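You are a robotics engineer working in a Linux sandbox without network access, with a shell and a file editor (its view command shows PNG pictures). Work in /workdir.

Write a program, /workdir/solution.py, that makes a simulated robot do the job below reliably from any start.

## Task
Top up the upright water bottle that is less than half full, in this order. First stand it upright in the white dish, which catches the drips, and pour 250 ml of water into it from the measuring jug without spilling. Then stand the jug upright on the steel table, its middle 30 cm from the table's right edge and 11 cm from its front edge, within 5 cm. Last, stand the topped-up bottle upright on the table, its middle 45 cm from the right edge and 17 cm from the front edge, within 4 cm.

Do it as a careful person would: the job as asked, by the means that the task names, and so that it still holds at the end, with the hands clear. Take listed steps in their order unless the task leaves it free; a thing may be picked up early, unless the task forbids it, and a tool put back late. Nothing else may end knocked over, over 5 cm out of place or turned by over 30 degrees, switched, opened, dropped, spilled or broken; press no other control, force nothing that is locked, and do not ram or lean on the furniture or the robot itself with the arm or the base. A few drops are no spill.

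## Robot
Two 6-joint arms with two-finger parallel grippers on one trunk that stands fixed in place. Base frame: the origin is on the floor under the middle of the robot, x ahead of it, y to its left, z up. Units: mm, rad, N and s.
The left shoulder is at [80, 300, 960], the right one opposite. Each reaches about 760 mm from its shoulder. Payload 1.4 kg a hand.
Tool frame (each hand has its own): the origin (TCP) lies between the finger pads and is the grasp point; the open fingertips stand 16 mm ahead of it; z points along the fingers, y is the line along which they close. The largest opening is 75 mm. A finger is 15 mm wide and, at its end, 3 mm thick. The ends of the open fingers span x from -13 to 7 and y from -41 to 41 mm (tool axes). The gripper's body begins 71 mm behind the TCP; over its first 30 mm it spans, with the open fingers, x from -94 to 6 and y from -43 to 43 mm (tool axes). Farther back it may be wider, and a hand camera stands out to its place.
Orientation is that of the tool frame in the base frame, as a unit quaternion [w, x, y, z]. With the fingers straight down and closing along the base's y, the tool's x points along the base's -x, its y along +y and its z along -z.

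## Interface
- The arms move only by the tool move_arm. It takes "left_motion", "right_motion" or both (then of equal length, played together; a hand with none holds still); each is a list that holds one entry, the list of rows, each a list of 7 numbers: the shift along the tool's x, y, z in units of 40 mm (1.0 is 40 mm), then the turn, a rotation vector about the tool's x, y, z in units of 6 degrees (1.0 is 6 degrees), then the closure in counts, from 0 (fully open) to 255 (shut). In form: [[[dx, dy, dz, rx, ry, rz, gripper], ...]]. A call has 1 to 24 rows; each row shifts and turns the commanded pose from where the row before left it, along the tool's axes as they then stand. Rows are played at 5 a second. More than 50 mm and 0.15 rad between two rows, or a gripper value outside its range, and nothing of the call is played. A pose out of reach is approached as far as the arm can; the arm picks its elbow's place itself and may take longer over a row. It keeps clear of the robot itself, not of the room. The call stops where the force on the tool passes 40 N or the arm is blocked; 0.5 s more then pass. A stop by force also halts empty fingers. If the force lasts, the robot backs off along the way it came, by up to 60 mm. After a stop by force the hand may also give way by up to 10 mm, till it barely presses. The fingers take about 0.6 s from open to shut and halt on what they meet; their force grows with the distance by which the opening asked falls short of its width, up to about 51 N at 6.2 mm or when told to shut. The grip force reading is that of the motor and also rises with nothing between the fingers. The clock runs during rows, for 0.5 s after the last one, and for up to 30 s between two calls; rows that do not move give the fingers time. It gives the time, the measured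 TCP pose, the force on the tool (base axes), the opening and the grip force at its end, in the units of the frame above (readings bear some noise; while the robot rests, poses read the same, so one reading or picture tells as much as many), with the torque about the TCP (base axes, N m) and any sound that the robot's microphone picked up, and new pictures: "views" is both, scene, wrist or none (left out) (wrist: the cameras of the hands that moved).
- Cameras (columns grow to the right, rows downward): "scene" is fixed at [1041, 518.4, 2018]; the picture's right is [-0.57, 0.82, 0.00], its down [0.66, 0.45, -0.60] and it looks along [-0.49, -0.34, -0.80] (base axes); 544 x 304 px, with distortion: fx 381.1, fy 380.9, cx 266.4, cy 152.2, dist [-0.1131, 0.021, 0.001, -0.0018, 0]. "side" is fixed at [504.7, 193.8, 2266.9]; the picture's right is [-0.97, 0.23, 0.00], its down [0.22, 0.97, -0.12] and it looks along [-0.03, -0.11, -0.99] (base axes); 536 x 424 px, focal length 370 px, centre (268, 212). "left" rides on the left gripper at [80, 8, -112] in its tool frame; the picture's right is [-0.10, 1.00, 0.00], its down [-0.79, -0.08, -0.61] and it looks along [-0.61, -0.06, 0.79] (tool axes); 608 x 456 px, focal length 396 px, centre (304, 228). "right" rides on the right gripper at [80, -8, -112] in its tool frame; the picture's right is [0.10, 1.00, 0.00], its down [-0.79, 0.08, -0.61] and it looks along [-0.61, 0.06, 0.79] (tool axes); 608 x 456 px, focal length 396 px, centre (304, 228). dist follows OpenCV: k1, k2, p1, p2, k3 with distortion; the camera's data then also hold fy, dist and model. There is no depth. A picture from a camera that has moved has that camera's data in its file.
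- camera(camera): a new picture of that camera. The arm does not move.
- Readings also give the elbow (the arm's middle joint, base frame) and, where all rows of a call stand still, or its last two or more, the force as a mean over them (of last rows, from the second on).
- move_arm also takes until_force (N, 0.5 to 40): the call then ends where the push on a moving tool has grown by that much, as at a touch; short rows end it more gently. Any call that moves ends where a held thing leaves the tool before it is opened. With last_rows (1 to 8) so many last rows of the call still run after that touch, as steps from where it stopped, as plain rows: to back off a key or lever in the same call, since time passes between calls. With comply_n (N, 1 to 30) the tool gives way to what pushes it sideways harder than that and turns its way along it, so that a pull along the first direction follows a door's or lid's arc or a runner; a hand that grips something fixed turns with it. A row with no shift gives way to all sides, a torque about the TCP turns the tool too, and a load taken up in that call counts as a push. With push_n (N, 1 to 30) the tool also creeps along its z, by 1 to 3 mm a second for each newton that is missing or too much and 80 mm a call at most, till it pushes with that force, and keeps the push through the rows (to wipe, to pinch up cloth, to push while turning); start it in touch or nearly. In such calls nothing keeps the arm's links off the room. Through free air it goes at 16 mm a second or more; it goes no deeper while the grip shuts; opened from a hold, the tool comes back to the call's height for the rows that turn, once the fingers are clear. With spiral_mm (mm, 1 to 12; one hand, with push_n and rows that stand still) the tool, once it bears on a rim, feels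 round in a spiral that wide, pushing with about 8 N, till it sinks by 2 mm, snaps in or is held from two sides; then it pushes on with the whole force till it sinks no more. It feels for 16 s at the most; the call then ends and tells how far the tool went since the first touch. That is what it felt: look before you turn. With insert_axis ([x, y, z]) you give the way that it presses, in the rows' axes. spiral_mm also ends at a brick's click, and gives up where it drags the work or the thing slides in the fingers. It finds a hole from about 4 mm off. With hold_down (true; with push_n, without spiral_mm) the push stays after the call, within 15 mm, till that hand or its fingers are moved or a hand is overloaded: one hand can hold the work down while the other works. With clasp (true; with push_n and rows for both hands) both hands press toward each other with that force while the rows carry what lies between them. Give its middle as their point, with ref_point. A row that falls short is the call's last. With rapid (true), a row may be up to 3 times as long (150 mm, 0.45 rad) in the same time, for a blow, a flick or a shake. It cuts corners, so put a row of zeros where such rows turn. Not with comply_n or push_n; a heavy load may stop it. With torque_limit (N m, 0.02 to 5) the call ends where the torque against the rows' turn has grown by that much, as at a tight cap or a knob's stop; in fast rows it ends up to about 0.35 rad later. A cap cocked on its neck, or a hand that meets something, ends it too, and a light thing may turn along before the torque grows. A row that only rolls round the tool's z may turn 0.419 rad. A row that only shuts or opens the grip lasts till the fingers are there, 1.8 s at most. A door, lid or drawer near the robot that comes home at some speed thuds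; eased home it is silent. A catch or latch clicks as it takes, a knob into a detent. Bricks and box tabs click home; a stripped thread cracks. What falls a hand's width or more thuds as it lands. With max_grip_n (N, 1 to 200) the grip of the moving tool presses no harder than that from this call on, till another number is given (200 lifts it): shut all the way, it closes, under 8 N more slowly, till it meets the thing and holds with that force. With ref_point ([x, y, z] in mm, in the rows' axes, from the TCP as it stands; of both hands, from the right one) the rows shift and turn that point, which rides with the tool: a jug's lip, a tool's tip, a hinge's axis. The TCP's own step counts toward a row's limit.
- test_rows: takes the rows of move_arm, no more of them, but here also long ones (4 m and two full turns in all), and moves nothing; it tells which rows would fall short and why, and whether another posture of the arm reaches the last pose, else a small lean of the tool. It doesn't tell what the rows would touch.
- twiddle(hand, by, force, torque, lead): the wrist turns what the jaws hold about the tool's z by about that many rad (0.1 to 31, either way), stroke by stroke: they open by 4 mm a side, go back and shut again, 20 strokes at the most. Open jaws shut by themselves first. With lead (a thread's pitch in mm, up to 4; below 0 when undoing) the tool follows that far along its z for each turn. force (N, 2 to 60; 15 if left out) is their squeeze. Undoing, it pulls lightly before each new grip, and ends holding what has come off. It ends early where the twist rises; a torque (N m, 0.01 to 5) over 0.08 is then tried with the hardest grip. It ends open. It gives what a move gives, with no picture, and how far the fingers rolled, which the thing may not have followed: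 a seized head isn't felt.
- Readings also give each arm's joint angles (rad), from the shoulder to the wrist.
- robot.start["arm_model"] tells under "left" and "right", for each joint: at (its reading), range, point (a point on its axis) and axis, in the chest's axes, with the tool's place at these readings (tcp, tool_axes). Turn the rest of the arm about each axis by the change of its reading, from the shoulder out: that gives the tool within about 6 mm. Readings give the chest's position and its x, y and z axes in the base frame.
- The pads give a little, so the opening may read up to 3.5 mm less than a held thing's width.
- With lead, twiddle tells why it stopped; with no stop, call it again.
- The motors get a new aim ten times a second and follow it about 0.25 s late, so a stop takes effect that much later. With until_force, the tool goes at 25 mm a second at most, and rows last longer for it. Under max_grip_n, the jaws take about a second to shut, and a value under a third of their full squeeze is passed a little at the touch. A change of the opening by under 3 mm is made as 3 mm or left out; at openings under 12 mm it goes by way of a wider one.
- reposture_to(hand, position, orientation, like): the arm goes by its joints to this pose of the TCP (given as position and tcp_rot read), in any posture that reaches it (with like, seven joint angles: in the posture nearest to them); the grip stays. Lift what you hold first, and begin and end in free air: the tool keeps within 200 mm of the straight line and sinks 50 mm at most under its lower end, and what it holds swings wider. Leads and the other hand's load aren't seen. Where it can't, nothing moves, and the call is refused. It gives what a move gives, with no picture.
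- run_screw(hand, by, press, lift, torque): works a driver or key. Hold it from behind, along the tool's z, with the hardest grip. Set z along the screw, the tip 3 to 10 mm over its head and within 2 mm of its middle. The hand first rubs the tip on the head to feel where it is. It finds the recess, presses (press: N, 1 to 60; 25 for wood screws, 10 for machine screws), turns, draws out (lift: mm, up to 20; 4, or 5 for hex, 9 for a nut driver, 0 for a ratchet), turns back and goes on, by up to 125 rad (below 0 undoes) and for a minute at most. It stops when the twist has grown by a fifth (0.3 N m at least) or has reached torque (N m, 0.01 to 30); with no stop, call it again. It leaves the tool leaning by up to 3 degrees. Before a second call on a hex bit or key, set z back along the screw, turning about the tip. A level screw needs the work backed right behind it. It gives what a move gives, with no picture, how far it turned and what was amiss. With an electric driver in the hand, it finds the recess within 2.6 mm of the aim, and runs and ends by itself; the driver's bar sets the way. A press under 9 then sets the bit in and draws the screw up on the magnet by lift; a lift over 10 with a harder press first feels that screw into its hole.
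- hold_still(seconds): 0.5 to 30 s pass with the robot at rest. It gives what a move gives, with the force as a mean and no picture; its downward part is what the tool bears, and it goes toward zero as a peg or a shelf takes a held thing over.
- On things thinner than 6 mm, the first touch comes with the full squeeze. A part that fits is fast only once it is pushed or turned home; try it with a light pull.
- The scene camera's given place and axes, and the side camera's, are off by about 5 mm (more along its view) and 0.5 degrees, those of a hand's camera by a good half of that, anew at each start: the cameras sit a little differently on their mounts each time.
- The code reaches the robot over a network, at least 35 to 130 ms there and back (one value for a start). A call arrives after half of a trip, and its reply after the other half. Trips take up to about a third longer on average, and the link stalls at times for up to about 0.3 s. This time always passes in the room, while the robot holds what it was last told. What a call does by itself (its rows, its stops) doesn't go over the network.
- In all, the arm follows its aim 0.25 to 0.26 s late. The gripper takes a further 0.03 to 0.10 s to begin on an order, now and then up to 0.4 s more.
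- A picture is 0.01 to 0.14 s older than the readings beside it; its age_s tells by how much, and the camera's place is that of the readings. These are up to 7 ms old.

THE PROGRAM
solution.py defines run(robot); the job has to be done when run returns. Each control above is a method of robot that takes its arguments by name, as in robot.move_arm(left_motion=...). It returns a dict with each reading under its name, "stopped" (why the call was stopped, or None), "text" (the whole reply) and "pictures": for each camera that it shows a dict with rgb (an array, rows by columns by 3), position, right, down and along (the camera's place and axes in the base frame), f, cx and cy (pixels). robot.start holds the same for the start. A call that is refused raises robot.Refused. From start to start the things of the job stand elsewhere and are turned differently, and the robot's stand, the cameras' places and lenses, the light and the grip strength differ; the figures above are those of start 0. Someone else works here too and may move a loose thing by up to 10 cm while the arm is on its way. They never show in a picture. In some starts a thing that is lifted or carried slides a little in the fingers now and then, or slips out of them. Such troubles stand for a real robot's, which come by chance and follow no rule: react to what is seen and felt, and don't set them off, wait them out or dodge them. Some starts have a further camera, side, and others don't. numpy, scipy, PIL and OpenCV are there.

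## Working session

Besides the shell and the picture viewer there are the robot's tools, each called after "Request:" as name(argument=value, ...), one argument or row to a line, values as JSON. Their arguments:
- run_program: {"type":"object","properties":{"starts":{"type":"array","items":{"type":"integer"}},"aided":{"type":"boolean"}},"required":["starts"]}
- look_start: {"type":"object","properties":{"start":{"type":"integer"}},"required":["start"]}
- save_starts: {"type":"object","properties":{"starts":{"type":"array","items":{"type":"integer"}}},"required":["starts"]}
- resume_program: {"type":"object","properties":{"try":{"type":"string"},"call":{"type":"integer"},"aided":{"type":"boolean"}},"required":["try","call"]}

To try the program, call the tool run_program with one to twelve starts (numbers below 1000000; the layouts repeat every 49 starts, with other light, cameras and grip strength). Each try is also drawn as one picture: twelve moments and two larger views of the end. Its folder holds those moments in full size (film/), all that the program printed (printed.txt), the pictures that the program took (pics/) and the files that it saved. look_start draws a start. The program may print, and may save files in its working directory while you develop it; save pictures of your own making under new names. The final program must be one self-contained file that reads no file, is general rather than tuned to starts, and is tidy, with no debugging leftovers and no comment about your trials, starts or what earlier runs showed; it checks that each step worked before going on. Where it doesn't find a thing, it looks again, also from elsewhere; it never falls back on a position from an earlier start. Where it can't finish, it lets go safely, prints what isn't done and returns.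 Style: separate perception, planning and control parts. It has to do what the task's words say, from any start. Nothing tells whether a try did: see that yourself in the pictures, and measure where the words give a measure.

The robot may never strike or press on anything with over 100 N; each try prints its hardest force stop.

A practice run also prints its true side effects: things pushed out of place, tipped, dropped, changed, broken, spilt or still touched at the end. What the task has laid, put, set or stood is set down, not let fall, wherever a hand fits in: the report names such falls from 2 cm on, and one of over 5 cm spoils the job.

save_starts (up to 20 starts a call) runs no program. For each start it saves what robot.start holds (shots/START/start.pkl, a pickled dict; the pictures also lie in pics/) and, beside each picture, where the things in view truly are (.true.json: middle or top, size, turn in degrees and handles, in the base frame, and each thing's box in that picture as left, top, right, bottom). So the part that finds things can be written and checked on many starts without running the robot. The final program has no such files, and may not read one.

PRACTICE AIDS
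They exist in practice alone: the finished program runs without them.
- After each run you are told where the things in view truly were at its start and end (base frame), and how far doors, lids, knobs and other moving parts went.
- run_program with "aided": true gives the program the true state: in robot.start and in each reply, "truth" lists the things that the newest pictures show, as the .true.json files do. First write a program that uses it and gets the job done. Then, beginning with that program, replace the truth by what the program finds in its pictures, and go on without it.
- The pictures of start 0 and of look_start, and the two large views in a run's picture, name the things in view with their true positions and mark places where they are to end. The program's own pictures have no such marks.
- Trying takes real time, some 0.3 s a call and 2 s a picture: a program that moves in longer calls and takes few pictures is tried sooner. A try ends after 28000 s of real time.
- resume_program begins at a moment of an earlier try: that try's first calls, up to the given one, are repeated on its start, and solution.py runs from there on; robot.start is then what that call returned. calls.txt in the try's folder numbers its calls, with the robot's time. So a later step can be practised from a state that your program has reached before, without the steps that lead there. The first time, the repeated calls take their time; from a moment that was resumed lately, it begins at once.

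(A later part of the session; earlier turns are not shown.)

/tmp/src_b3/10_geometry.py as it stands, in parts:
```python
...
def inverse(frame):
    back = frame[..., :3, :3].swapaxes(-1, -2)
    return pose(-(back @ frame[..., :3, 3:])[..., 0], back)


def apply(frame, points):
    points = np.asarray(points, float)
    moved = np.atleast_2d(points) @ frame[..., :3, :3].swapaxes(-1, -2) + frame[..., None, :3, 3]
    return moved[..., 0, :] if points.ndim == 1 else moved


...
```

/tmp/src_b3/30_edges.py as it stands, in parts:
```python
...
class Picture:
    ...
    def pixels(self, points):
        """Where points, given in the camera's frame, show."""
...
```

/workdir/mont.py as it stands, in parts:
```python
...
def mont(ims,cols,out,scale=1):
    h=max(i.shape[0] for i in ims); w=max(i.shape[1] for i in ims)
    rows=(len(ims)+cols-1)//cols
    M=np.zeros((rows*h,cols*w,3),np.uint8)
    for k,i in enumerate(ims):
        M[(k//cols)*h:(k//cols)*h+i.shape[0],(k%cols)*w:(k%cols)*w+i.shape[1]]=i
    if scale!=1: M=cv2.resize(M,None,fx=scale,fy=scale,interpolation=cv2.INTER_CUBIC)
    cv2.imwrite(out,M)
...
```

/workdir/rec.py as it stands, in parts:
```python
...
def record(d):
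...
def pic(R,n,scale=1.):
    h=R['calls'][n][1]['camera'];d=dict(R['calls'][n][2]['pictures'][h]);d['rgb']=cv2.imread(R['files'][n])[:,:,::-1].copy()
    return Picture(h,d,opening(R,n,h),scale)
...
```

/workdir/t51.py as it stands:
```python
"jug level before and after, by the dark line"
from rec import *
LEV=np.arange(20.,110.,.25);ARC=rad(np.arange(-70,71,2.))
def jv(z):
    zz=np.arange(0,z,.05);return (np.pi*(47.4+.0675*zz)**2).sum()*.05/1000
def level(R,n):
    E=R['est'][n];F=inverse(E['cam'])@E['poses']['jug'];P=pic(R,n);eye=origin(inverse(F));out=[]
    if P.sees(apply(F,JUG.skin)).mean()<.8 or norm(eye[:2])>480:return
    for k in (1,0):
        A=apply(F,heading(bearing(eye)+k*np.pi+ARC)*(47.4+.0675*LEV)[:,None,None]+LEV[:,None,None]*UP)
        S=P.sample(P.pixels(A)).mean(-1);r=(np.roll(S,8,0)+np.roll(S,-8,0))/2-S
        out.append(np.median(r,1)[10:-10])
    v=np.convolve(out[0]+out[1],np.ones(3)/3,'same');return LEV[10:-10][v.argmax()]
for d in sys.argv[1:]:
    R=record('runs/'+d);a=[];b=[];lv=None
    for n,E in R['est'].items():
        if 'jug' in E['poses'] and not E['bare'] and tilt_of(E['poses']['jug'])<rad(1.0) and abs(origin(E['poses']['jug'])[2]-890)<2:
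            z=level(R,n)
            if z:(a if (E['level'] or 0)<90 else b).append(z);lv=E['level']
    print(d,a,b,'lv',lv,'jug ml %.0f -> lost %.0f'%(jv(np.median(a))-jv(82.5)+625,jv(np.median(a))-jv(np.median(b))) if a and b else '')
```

Request:
run_program(
  starts=[55,19,36,9,24,11,25,38],
  aided=true,
)

```text
start 55: the program ran to its end; ended at 305 s after 289 calls; force stops 0; side effects: none; picture: runs/020_start55/film.png
truly, at the start (base frame, mm): part-filled water bottle middle [706.0, 164.0, 1007.0], turned -64.0 degrees; dish top [685.0, 37.0, 894.0], turned -2.0 degrees; measuring jug middle [679.0, -208.0, 962.0], turned 122.0 degrees; filling table apron top [635.0, 170.0, 890.0], turned -90.0 degrees; white plastic dish middle [685.0, 37.0, 910.0], turned -2.0 degrees; pump switch middle [684.0, -469.0, 1179.0], turned to -0.0 degrees (shut 0.0, open 90.0); sediment filter bowl middle [714.0, -577.0, 756.0], turned -90.0 degrees
truly, at the end (base frame, mm): part-filled water bottle middle [698.0, -38.0, 1007.0], turned -109.0 degrees; dish top [663.0, 61.0, 894.0], turned -12.0 degrees; measuring jug middle [637.0, -177.0, 962.0], turned -73.0 degrees; filling table apron top [635.0, 170.0, 890.0], turned -90.0 degrees; white plastic dish middle [663.0, 61.0, 910.0], turned -12.0 degrees; pump switch middle [684.0, -469.0, 1179.0], turned to -0.0 degrees (shut 0.0, open 90.0); plastic bottle middle [895.0, 125.0, 963.0], turned -107.0 degrees; plastic bottle middle [946.0, 61.0, 922.0], turned -109.0 degrees; plastic bottle middle [956.0, 6.0, 957.0], turned 100.0 degrees; plastic bottle middle [980.0, 265.0, 1032.0], turned -97.0 degrees; plastic bottle middle [976.0, -117.0, 900.0], turned -105.0 degrees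; plastic bottle middle [1030.0, 152.0, 1040.0], turned 64.0 degrees; plastic bottle middle [1048.0, 134.0, 977.0], turned -117.0 degrees; water bottle middle [963.0, -392.0, 957.0], turned -8.0 degrees; bottle cap middle [946.0, -264.0, 847.0], turned -90.0 degrees; plastic bottle middle [1061.0, 90.0, 929.0], turned 77.0 degrees
truly, parts that move: pump switch turns from 0 (shut) to 90 (open) degrees: -0 at the start, -0 to -0 on the way, -0 at the end; right filling tap turns from 0 (shut) to 90 (open) degrees: 90 at the start, 90 to 90 on the way, 90 at the end
VARIANT Handler.LIP_CLEARANCE=5.;Handler.LIP_BEHIND=3.;Pour.FLOW=19.;Pour.LARGEST_RELEASE=24.
Done: poured 246 ml.
clock 305 real 3147

start 19: the program ran to its end; ended at 315 s after 298 calls; force stops 0; side effects: none; picture: runs/020_start19/film.png
truly, at the start (base frame, mm): part-filled water bottle middle [620.0, 79.0, 1007.0], turned 90.0 degrees; dish top [670.0, -49.0, 894.0], turned 100.0 degrees; measuring jug middle [620.0, -307.0, 962.0], turned 111.0 degrees; filling table apron top [635.0, 70.0, 890.0], turned -90.0 degrees; white plastic dish middle [670.0, -49.0, 910.0], turned 100.0 degrees
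truly, at the end (base frame, mm): part-filled water bottle middle [702.0, -120.0, 1007.0], turned 70.0 degrees; dish top [650.0, -28.0, 894.0], turned 87.0 degrees; measuring jug middle [636.0, -279.0, 962.0], turned -87.0 degrees; filling table apron top [635.0, 70.0, 890.0], turned -90.0 degrees; white plastic dish middle [650.0, -28.0, 910.0], turned 87.0 degrees; pump switch middle [684.0, -569.0, 1179.0], turned to -0.0 degrees (shut 0.0, open 90.0); plastic bottle middle [895.0, 25.0, 963.0], turned -107.0 degrees; plastic bottle middle [946.0, -39.0, 922.0], turned -109.0 degrees; plastic bottle middle [956.0, -94.0, 957.0], turned 100.0 degrees; plastic bottle middle [980.0, 165.0, 1032.0], turned -97.0 degrees; plastic bottle middle [976.0, -217.0, 900.0], turned -105.0 degrees; plastic bottle middle [1030.0, 52.0, 1040.0], turned 64.0 degrees; water bottle middle [963.0, -492.0, 957.0], turned -8.0 degrees
truly, parts that move: pump switch turns from 0 (shut) to 90 (open) degrees: -0 at the start, -0 to -0 on the way, -0 at the end; right filling tap turns from 0 (shut) to 90 (open) degrees: 90 at the start, 90 to 90 on the way, 90 at the end
VARIANT pass
Done: poured 249 ml.
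clock 315 real 3206

start 36: the program ran to its end; ended at 274 s after 261 calls; force stops 0; side effects: none; picture: runs/020_start36/film.png
truly, at the start (base frame, mm): part-filled water bottle middle [567.0, 187.0, 1007.0], turned -57.0 degrees; dish top [630.0, 38.0, 894.0], turned 91.0 degrees; measuring jug middle [692.0, -200.0, 962.0], turned -95.0 degrees; filling table apron top [585.0, 170.0, 890.0], turned -90.0 degrees; white plastic dish middle [630.0, 38.0, 910.0], turned 91.0 degrees; sediment filter bowl middle [664.0, -577.0, 756.0], turned -90.0 degrees; pump switch middle [634.0, -469.0, 1179.0], turned to -0.0 degrees (shut 0.0, open 90.0)
truly, at the end (base frame, mm): part-filled water bottle middle [647.0, -31.0, 1007.0], turned -88.0 degrees; dish top [622.0, 70.0, 894.0], turned 92.0 degrees; measuring jug middle [580.0, -178.0, 962.0], turned -76.0 degrees; filling table apron top [585.0, 170.0, 890.0], turned -90.0 degrees; white plastic dish middle [622.0, 70.0, 910.0], turned 92.0 degrees; plastic bottle middle [845.0, 125.0, 963.0], turned -107.0 degrees; pump switch middle [634.0, -469.0, 1179.0], turned to -0.0 degrees (shut 0.0, open 90.0); plastic bottle middle [896.0, 61.0, 922.0], turned -109.0 degrees; plastic bottle middle [930.0, 265.0, 1032.0], turned -97.0 degrees; plastic bottle middle [906.0, 6.0, 957.0], turned 100.0 degrees; plastic bottle middle [980.0, 152.0, 1040.0], turned 64.0 degrees; plastic bottle middle [998.0, 134.0, 977.0], turned -117.0 degrees; plastic bottle middle [926.0, -117.0, 900.0], turned -105.0 degrees; plastic bottle middle [949.0, 225.0, 983.0], turned 79.0 degrees; plastic bottle middle [1011.0, 90.0, 929.0], turned 77.0 degrees; plastic bottle middle [971.0, 298.0, 986.0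], turned 78.0 degrees
truly, parts that move: pump switch turns from 0 (shut) to 90 (open) degrees: -0 at the start, -0 to -0 on the way, -0 at the end; right filling tap turns from 0 (shut) to 90 (open) degrees: 90 at the start, 90 to 90 on the way, 90 at the end
VARIANT Handler.LIP_CLEARANCE=5.;Handler.LIP_BEHIND=3.
Done: poured 252 ml.
clock 274 real 3312

start 9: the program ran to its end; ended at 289 s after 272 calls; force stops 0; side effects: none; picture: runs/020_start9/film.png
truly, at the start (base frame, mm): part-filled water bottle middle [691.0, 140.0, 1007.0], turned -180.0 degrees; dish top [545.0, 10.0, 894.0], turned -90.0 degrees; measuring jug middle [684.0, -231.0, 962.0], turned 157.0 degrees; filling table apron top [585.0, 120.0, 890.0], turned -90.0 degrees; white plastic dish middle [545.0, 10.0, 910.0], turned -90.0 degrees; pump switch middle [634.0, -519.0, 1179.0], turned to -0.0 degrees (shut 0.0, open 90.0); sediment filter bowl middle [664.0, -627.0, 756.0], turned -90.0 degrees
truly, at the end (base frame, mm): part-filled water bottle middle [648.0, -69.0, 1007.0], turned 149.0 degrees; dish top [545.0, 10.0, 894.0], turned -90.0 degrees; measuring jug middle [582.0, -228.0, 962.0], turned -81.0 degrees; filling table apron top [585.0, 120.0, 890.0], turned -90.0 degrees; white plastic dish middle [545.0, 10.0, 910.0], turned -90.0 degrees; pump switch middle [634.0, -519.0, 1179.0], turned to -0.0 degrees (shut 0.0, open 90.0); plastic bottle middle [845.0, 75.0, 963.0], turned -107.0 degrees; plastic bottle middle [896.0, 11.0, 922.0], turned -109.0 degrees; plastic bottle middle [906.0, -44.0, 957.0], turned 100.0 degrees; plastic bottle middle [930.0, 215.0, 1032.0], turned -97.0 degrees; plastic bottle middle [926.0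, -167.0, 900.0], turned -105.0 degrees
truly, parts that move: pump switch turns from 0 (shut) to 90 (open) degrees: -0 at the start, -0 to -0 on the way, -0 at the end; left filling tap turns from 0 (shut) to 90 (open) degrees: 0 at the start, 0 to 0 on the way, 0 at the end; right filling tap turns from 0 (shut) to 90 (open) degrees: 90 at the start, 90 to 90 on the way, 90 at the end
VARIANT Handler.LIP_CLEARANCE=5.;Handler.LIP_BEHIND=3.;Pour.FLOW=19.;Pour.LARGEST_RELEASE=24.
Setback: the left arm stopped: stopped in row 5 (left hand): the held thing left the tool; the commanded pose is now the measured one
Setback: the right arm stopped: stopped (right hand): the held thing left the tool; the commanded pose is now the measured one
Done: poured 246 ml.
clock 289 real 3014

start 24: the program ran to its end; ended at 257 s after 270 calls; force stops 0; side effects: none; picture: runs/020_start24/film.png
truly, at the start (base frame, mm): part-filled water bottle middle [659.0, 72.0, 1007.0], turned 106.0 degrees; dish top [545.0, -40.0, 894.0], turned -90.0 degrees; measuring jug middle [655.0, -238.0, 962.0], turned -157.0 degrees; filling table apron top [585.0, 70.0, 890.0], turned -90.0 degrees; white plastic dish middle [545.0, -40.0, 910.0], turned -90.0 degrees
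truly, at the end (base frame, mm): part-filled water bottle middle [650.0, -120.0, 1007.0], turned 81.0 degrees; dish top [545.0, -40.0, 894.0], turned -90.0 degrees; measuring jug middle [582.0, -275.0, 962.0], turned -86.0 degrees; filling table apron top [585.0, 70.0, 890.0], turned -90.0 degrees; white plastic dish middle [545.0, -40.0, 910.0], turned -90.0 degrees; plastic bottle middle [845.0, 25.0, 963.0], turned -107.0 degrees; plastic bottle middle [896.0, -39.0, 922.0], turned -109.0 degrees; plastic bottle middle [906.0, -94.0, 957.0], turned 100.0 degrees; plastic bottle middle [926.0, -217.0, 900.0], turned -105.0 degrees
truly, parts that move: pump switch turns from 0 (shut) to 90 (open) degrees: -0 at the start, -0 to -0 on the way, -0 at the end
VARIANT Handler.LIP_CLEARANCE=5.;Handler.LIP_BEHIND=3.;Pour.FLOW=8.;Pour.LARGEST_RELEASE=13.
Done: poured 276 ml.
clock 257 real 3350

start 11: the program ran to its end; ended at 276 s after 256 calls; force stops 0; side effects: none; picture: runs/020_start11/film.png
truly, at the start (base frame, mm): part-filled water bottle middle [643.0, 74.0, 1007.0], turned -8.0 degrees; dish top [556.0, -51.0, 894.0], turned -105.0 degrees; measuring jug middle [648.0, -323.0, 962.0], turned -7.0 degrees; filling table apron top [585.0, 70.0, 890.0], turned -90.0 degrees; white plastic dish middle [556.0, -51.0, 910.0], turned -105.0 degrees
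truly, at the end (base frame, mm): part-filled water bottle middle [649.0, -122.0, 1007.0], turned -35.0 degrees; dish top [556.0, -51.0, 894.0], turned -105.0 degrees; measuring jug middle [583.0, -282.0, 962.0], turned -87.0 degrees; filling table apron top [585.0, 70.0, 890.0], turned -90.0 degrees; white plastic dish middle [556.0, -51.0, 910.0], turned -105.0 degrees; plastic bottle middle [845.0, 25.0, 963.0], turned -107.0 degrees; plastic bottle middle [896.0, -39.0, 922.0], turned -109.0 degrees; plastic bottle middle [906.0, -94.0, 957.0], turned 100.0 degrees; plastic bottle middle [926.0, -217.0, 900.0], turned -105.0 degrees; water bottle middle [913.0, -492.0, 957.0], turned -8.0 degrees; bottle cap middle [896.0, -364.0, 847.0], turned -90.0 degrees
truly, parts that move: pump switch turns from 0 (shut) to 90 (open) degrees: -0 at the start, -0 to -0 on the way, -0 at the end; left filling tap turns from 0 (shut) to 90 (open) degrees: 0 at the start, 0 to 0 on the way, 0 at the end; right filling tap turns from 0 (shut) to 90 (open) degrees: 90 at the start, 90 to 90 on the way, 90 at the end
VARIANT pass
Setback: the left arm stopped: stopped in row 5 (left hand): the held thing left the tool; the commanded pose is now the measured one
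Done: poured 255 ml.
clock 275 real 3075

start 25: the program ran to its end; ended at 267 s after 272 calls; force stops 0; side effects: none; picture: runs/020_start25/film.png
truly, at the start (base frame, mm): part-filled water bottle middle [671.0, 130.0, 1007.0], turned 21.0 degrees; dish top [531.0, 107.0, 894.0], turned 14.0 degrees; measuring jug middle [583.0, -262.0, 962.0], turned 56.0 degrees; filling table apron top [585.0, 120.0, 890.0], turned -90.0 degrees; white plastic dish middle [531.0, 107.0, 910.0], turned 14.0 degrees
truly, at the end (base frame, mm): part-filled water bottle middle [650.0, -73.0, 1007.0], turned -6.0 degrees; dish top [539.0, 97.0, 894.0], turned 21.0 degrees; measuring jug middle [584.0, -233.0, 962.0], turned -81.0 degrees; filling table apron top [585.0, 120.0, 890.0], turned -90.0 degrees; white plastic dish middle [539.0, 97.0, 910.0], turned 21.0 degrees; pump switch middle [634.0, -519.0, 1179.0], turned to -0.0 degrees (shut 0.0, open 90.0); plastic bottle middle [845.0, 75.0, 963.0], turned -107.0 degrees; plastic bottle middle [896.0, 11.0, 922.0], turned -109.0 degrees; plastic bottle middle [930.0, 215.0, 1032.0], turned -97.0 degrees; plastic bottle middle [980.0, 102.0, 1040.0], turned 64.0 degrees; plastic bottle middle [971.0, 248.0, 986.0], turned 78.0 degrees; plastic bottle middle [906.0, -44.0, 957.0], turned 100.0 degrees; plastic bottle middle [998.0, 84.0, 977.0], turned -117.0 degrees; plastic bottle middle [949.0, 175.0, 983.0], turned 79.0 degrees
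truly, parts that move: pump switch turns from 0 (shut) to 90 (open) degrees: -0 at the start, -0 to -0 on the way, -0 at the end
VARIANT Handler.LIP_CLEARANCE=5.;Handler.LIP_BEHIND=3.
Done: poured 246 ml.
clock 267 real 3071

start 38: the program ran to its end; ended at 271 s after 289 calls; force stops 0; side effects: none; picture: runs/020_start38/film.png
truly, at the start (base frame, mm): part-filled water bottle middle [588.0, 89.0, 1007.0], turned -20.0 degrees; dish top [588.0, -73.0, 894.0], turned 155.0 degrees; measuring jug middle [500.0, -349.0, 962.0], turned -63.0 degrees; filling table apron top [535.0, 70.0, 890.0], turned -90.0 degrees; white plastic dish middle [588.0, -73.0, 910.0], turned 155.0 degrees
truly, at the end (base frame, mm): part-filled water bottle middle [598.0, -144.0, 1007.0], turned -41.0 degrees; dish top [580.0, -39.0, 894.0], turned 151.0 degrees; measuring jug middle [529.0, -280.0, 962.0], turned -86.0 degrees; filling table apron top [535.0, 70.0, 890.0], turned -90.0 degrees; white plastic dish middle [580.0, -39.0, 910.0], turned 151.0 degrees; pump switch middle [584.0, -569.0, 1179.0], turned to -0.0 degrees (shut 0.0, open 90.0); plastic bottle middle [795.0, 25.0, 963.0], turned -107.0 degrees; plastic bottle middle [846.0, -39.0, 922.0], turned -109.0 degrees; plastic bottle middle [856.0, -94.0, 957.0], turned 100.0 degrees; plastic bottle middle [880.0, 165.0, 1032.0], turned -97.0 degrees; plastic bottle middle [876.0, -217.0, 900.0], turned -105.0 degrees; plastic bottle middle [930.0, 52.0, 1040.0], turned 64.0 degrees; plastic bottle middle [948.0, 34.0, 977.0], turned -117.0 degrees; plastic bottle middle [961.0, -10.0, 929.0], turned 77.0 degrees; plastic bottle middle [899.0, 125.0, 983.0], turned 79.0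 degrees; plastic bottle middle [921.0, 198.0, 986.0], turned 78.0 degrees
truly, parts that move: pump switch turns from 0 (shut) to 90 (open) degrees: -0 at the start, -0 to -0 on the way, -0 at the end; right filling tap turns from 0 (shut) to 90 (open) degrees: 90 at the start, 90 to 90 on the way, 90 at the end
VARIANT Handler.LIP_CLEARANCE=5.;Handler.LIP_BEHIND=3.;Pour.FLOW=8.;Pour.LARGEST_RELEASE=13.
Done: poured 246 ml.
clock 271 real 3392
```

```bash
cd /workdir; export OMP_NUM_THREADS=1 OPENBLAS_NUM_THREADS=1; for s in 24 38 9; do echo $s; grep "POUR tilt\|_PAUSE\|_STREAM" runs/020_start$s/log.txt | cut -c1-110 | tail -22; done; timeout 500 python3 t51.py 020_start{55,19,36,9,24,11,25,38} | sed 's/np.float64//g'
```

```text
24
176  168.9  2038s    POUR tilt 54.1/54.0 dry 28 water 526 poured 156 lip [-3.2 -0.3  7. ]
178  170.0  2077s    POUR tilt 54.4/54.3 dry 28 water 526 poured 160 lip [-4.3 -0.5  7. ]
180  171.0  2115s    POUR tilt 54.6/54.8 dry 28 water 526 poured 178 lip [-3.4 -0.4  6.2]
182  172.0  2156s    POUR tilt 54.9/54.9 dry 28 water 526 poured 174 lip [-3.  -0.5  6.4]
184  173.0  2195s    POUR tilt 55.3/55.4 dry 28 water 526 poured 178 lip [-3.9 -1.   6.6]
186  174.1  2232s    POUR tilt 55.9/56.0 dry 28 water 526 poured 180 lip [-3.3 -0.9  7.3]
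188  175.1  2270s    POUR tilt 56.5/56.3 dry 28 water 526 poured 180 lip [-3.1 -0.9  6.2]
190  176.1  2312s    POUR tilt 57.0/57.1 dry 28 water 526 poured 201 lip [-3.1 -0.8  6.5]
192  177.2  2352s    POUR tilt 57.3/57.3 dry 28 water 526 poured 213 lip [-3.2  0.1  6.3]
194  178.3  2390s    POUR tilt 57.4/57.4 dry 28 water 526 poured 224 lip [-3.4 -0.   6.4]
196  179.4  2418s    POUR tilt 57.4/57.3 dry 28 water 526 poured 232 lip [-3.3 -0.3  6.8]
198  180.4  2448s    POUR tilt 57.4/57.3 dry 28 water 526 poured 237 lip [-2.6  0.3  6.4]
200  181.5  2474s    POUR tilt 57.5/57.4 dry 28 water 526 poured 237 lip [-2.7  0.5  6.1]
202  182.5  2502s    POUR tilt 57.8/57.7 dry 28 water 526 poured 243 lip [-3.2  0.5  6.5]
204  183.6  2529s    POUR tilt 58.1/58.0 dry 28 water 526 poured 240 lip [-3.3  0.2  6.8]
206  184.6  2557s    POUR tilt 58.4/58.5 dry 28 water 526 poured 243 lip [-3.4  0.6  6.2]
208  185.7  2588s    POUR tilt 58.8/58.9 dry 28 water 526 poured 246 lip [-3.6  0.1  6.7]
210  186.7  2615s    POUR tilt 59.0/58.9 dry 28 water 526 poured 246 lip [-3.   0.1  6.2]
212  187.7  2644s    POUR tilt 59.4/59.1 dry 28 water 526 poured 276 lip [-3.   0.6  5.6]
212  187.7  2644s _PAUSE
215  190.2  2712s    POUR tilt 52.4/52.3 dry 56 water 526 poured 273 lip [-1.3 -3.9  7.9]
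217  191.2  2742s    POUR tilt 52.4/52.3 dry 56 water 526 poured 276 lip [-2.5 -2.3  7.9]
38
182  176.1  1869s    POUR tilt 52.6/52.5 dry 28 water 499 poured 92 lip [-3.5 -0.4  7.1]
184  177.1  1916s    POUR tilt 53.0/52.8 dry 28 water 499 poured 109 lip [-3.4 -0.6  6.8]
186  178.1  1962s    POUR tilt 53.3/53.4 dry 28 water 499 poured 111 lip [-3.3 -0.5  7.3]
188  179.1  2009s    POUR tilt 53.7/53.6 dry 28 water 499 poured 124 lip [-3.7 -0.2  6.8]
190  180.1  2060s    POUR tilt 54.0/54.1 dry 28 water 499 poured 129 lip [-3.4 -0.5  6.7]
192  181.1  2114s    POUR tilt 54.4/54.3 dry 28 water 499 poured 139 lip [-3.8 -0.6  7.2]
194  182.1  2163s    POUR tilt 54.8/55.0 dry 28 water 499 poured 154 lip [-3.9 -0.2  6.5]
196  183.1  2208s    POUR tilt 55.0/55.0 dry 28 water 499 poured 160 lip [-4.   0.3  6. ]
198  184.1  2256s    POUR tilt 55.3/55.5 dry 28 water 499 poured 166 lip [-3.3  0.4  6.2]
200  185.2  2306s    POUR tilt 55.8/55.5 dry 28 water 499 poured 178 lip [-3.4  0.4  6.3]
202  186.2  2351s    POUR tilt 56.1/56.4 dry 28 water 499 poured 178 lip [-3.2  0.4  6.3]
204  187.2  2388s    POUR tilt 56.6/56.6 dry 28 water 499 poured 195 lip [-4.1  0.4  6.2]
206  188.3  2424s    POUR tilt 57.0/57.1 dry 28 water 499 poured 197 lip [-3.2 -0.2  6.5]
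208  189.3  2462s    POUR tilt 57.4/57.5 dry 28 water 499 poured 204 lip [-2.7  0.3  6.5]
210  190.3  2497s    POUR tilt 58.0/57.8 dry 28 water 499 poured 221 lip [-3.4  0.3  6.1]
212  191.3  2533s    POUR tilt 58.0/58.0 dry 28 water 499 poured 224 lip [-3.8  0.3  5.8]
214  192.3  2571s    POUR tilt 58.1/58.1 dry 28 water 499 poured 226 lip [-3.4 -0.   6.4]
216  193.3  2612s    POUR tilt 58.4/58.8 dry 28 water 499 poured 237 lip [-3.1 -0.5  6.5]
218  194.4  2653s    POUR tilt 58.5/58.7 dry 28 water 499 poured 246 lip [-2.6 -1.2  6.1]
218  194.4  2653s _PAUSE
222  197.1  2739s    POUR tilt 51.5/51.2 dry 55 water 499 poured 246 lip [-0.6 -5.2  8. ]
224  198.2  2767s    POUR tilt 51.5/51.1 dry 55 water 499 poured 246 lip [-2.4 -4.5  7.9]
9
143  171.1  1107s    POUR tilt 45.1/44.8 dry 28 water 0 poured 0 lip [-5.8 -0.9  7.9]
145  172.0  1141s    POUR tilt 46.3/46.2 dry 28 water 0 poured 0 lip [-3.8 -0.2  6.2]
147  173.0  1181s    POUR tilt 47.4/47.6 dry 28 water 0 poured 0 lip [-4.5  0.7  6.4]
149  174.1  1223s    POUR tilt 48.5/48.8 dry 28 water 0 poured 3 lip [-3.7  1.7  7.9]
151  175.1  1262s    POUR tilt 49.5/49.6 dry 28 water 0 poured 15 lip [-1.5  3.1 10.1]
153  176.0  1309s    POUR tilt 50.5/50.5 dry 28 water 0 poured 39 lip [-2.7  3.7  9.5]
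155  177.0  1355s    POUR tilt 51.4/51.5 dry 28 water 488 poured 48 lip [-2.3  3.3  9.1]
157  177.9  1400s    POUR tilt 52.4/52.6 dry 28 water 488 poured 69 lip [-2.7  1.7  7.8]
159  178.8  1448s    POUR tilt 53.4/53.4 dry 28 water 488 poured 87 lip [-3.8  1.6  6.9]
161  179.8  1497s    POUR tilt 54.2/54.2 dry 28 water 488 poured 114 lip [-3.9  1.5  6.6]
163  180.7  1544s    POUR tilt 54.9/55.0 dry 28 water 488 poured 134 lip [-4.5 -0.2  6.5]
165  181.7  1597s    POUR tilt 55.6/55.5 dry 28 water 488 poured 156 lip [-3.1 -0.2  6.4]
167  182.7  1646s    POUR tilt 56.4/56.2 dry 28 water 488 poured 168 lip [-2.6 -0.4  7.2]
169  183.6  1701s    POUR tilt 57.2/57.1 dry 28 water 488 poured 188 lip [-4.  -0.8  6.3]
171  184.7  1760s    POUR tilt 57.6/57.7 dry 28 water 488 poured 195 lip [-4.3 -0.7  6. ]
173  185.7  1807s    POUR tilt 58.1/57.9 dry 28 water 488 poured 218 lip [-3.8 -0.3  6.4]
175  186.6  1856s    POUR tilt 58.1/58.2 dry 28 water 488 poured 224 lip [-3.2 -0.1  6.2]
177  187.6  1904s    POUR tilt 58.1/58.3 dry 28 water 488 poured 226 lip [-3.3 -0.2  6.3]
179  188.5  1947s    POUR tilt 58.4/58.2 dry 28 water 488 poured 243 lip [-3.  -0.2  7.1]
179  188.5  1947s _PAUSE
183  191.1  2043s    POUR tilt 51.4/51.3 dry 55 water 488 poured 246 lip [-1.1 -4.7  9.6]
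185  192.1  2066s    POUR tilt 51.4/51.4 dry 55 water 488 poured 246 lip [-1.9 -4.2  8.5]
020_start55 [(76.25), (79.0), (79.0), (78.25), (78.5), (79.0), (79.5), (78.5), (78.75)] [(47.0), (50.5), (50.5), (51.0), (48.5), (91.25), (46.5)] lv 168.0 jug ml 592 -> lost 238
020_start19 [(78.0), (78.5), (78.5), (79.25), (78.25), (79.75)] [(49.0), (48.75)] lv 170.0 jug ml 590 -> lost 249
020_start36 [(75.5), (78.25), (83.25)] [(47.75), (50.75), (50.25), (106.75), (48.25), (48.0), (48.25)] lv 169.0 jug ml 588 -> lost 252
020_start9 [(77.25), (78.75), (77.75), (79.0), (78.5), (79.25)] [(73.25), (51.0), (49.25), (47.75), (47.0), (93.0), (47.0), (48.0), (48.25), (47.5)] lv 168.0 jug ml 591 -> lost 256
020_start24 [(78.0), (79.0), (79.0), (79.5), (79.25), (81.75)] [(81.0), (46.75), (46.25), (26.75), (44.5), (45.25), (44.5)] lv 178.0 jug ml 596 -> lost 284
020_start11 [(79.5), (78.25), (78.5), (78.75), (78.75)] [(47.75), (45.0), (46.5), (105.25), (47.0), (47.5), (47.5)] lv 172.0 jug ml 592 -> lost 262
020_start25 [(79.0), (79.75), (80.5), (80.5), (80.25), (78.5), (79.5)] [(49.75), (49.5)] lv 168.0 jug ml 601 -> lost 253
020_start38 [(78.5), (79.0), (78.75), (78.25)] [(47.25), (24.25), (49.25), (46.5), (47.75), (47.75), (47.75)] lv 168.0 jug ml 591 -> lost 259
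```

```bash
cd /workdir; export OMP_NUM_THREADS=1 OPENBLAS_NUM_THREADS=1; cat > t57.py <<'E'
"the dish at the end"
from rec import *
ims=[]
for d in sys.argv[1:]:
    R=record('runs/'+d);n=max(R['est']);E=R['est'][n];P=pic(R,n);F=inverse(E['cam'])@E['poses']['dish']
    u,v=np.meshgrid(np.arange(-90,90,.4),np.arange(-90,90,.4));uv=P.pixels(apply(F,np.stack([u,v,4+0*u],-1).reshape(-1,3))).reshape(*u.shape,2).astype(np.float32)
    im=cv2.remap(P.rgb[:,:,::-1],uv,None,cv2.INTER_CUBIC).astype(np.float32);im=np.uint8(np.clip(im*.75+2.5*(im-cv2.GaussianBlur(im,(0,0),4)),0,255))
    cv2.putText(im,d,(2,16),0,.6,(0,0,255),2);ims.append(im)
mont(ims,4,'v/a.png',1)
E
timeout 200 python3 t57.py 020_start{19,11,36,25,24,38,55,9}
```

```text
(no output)
```

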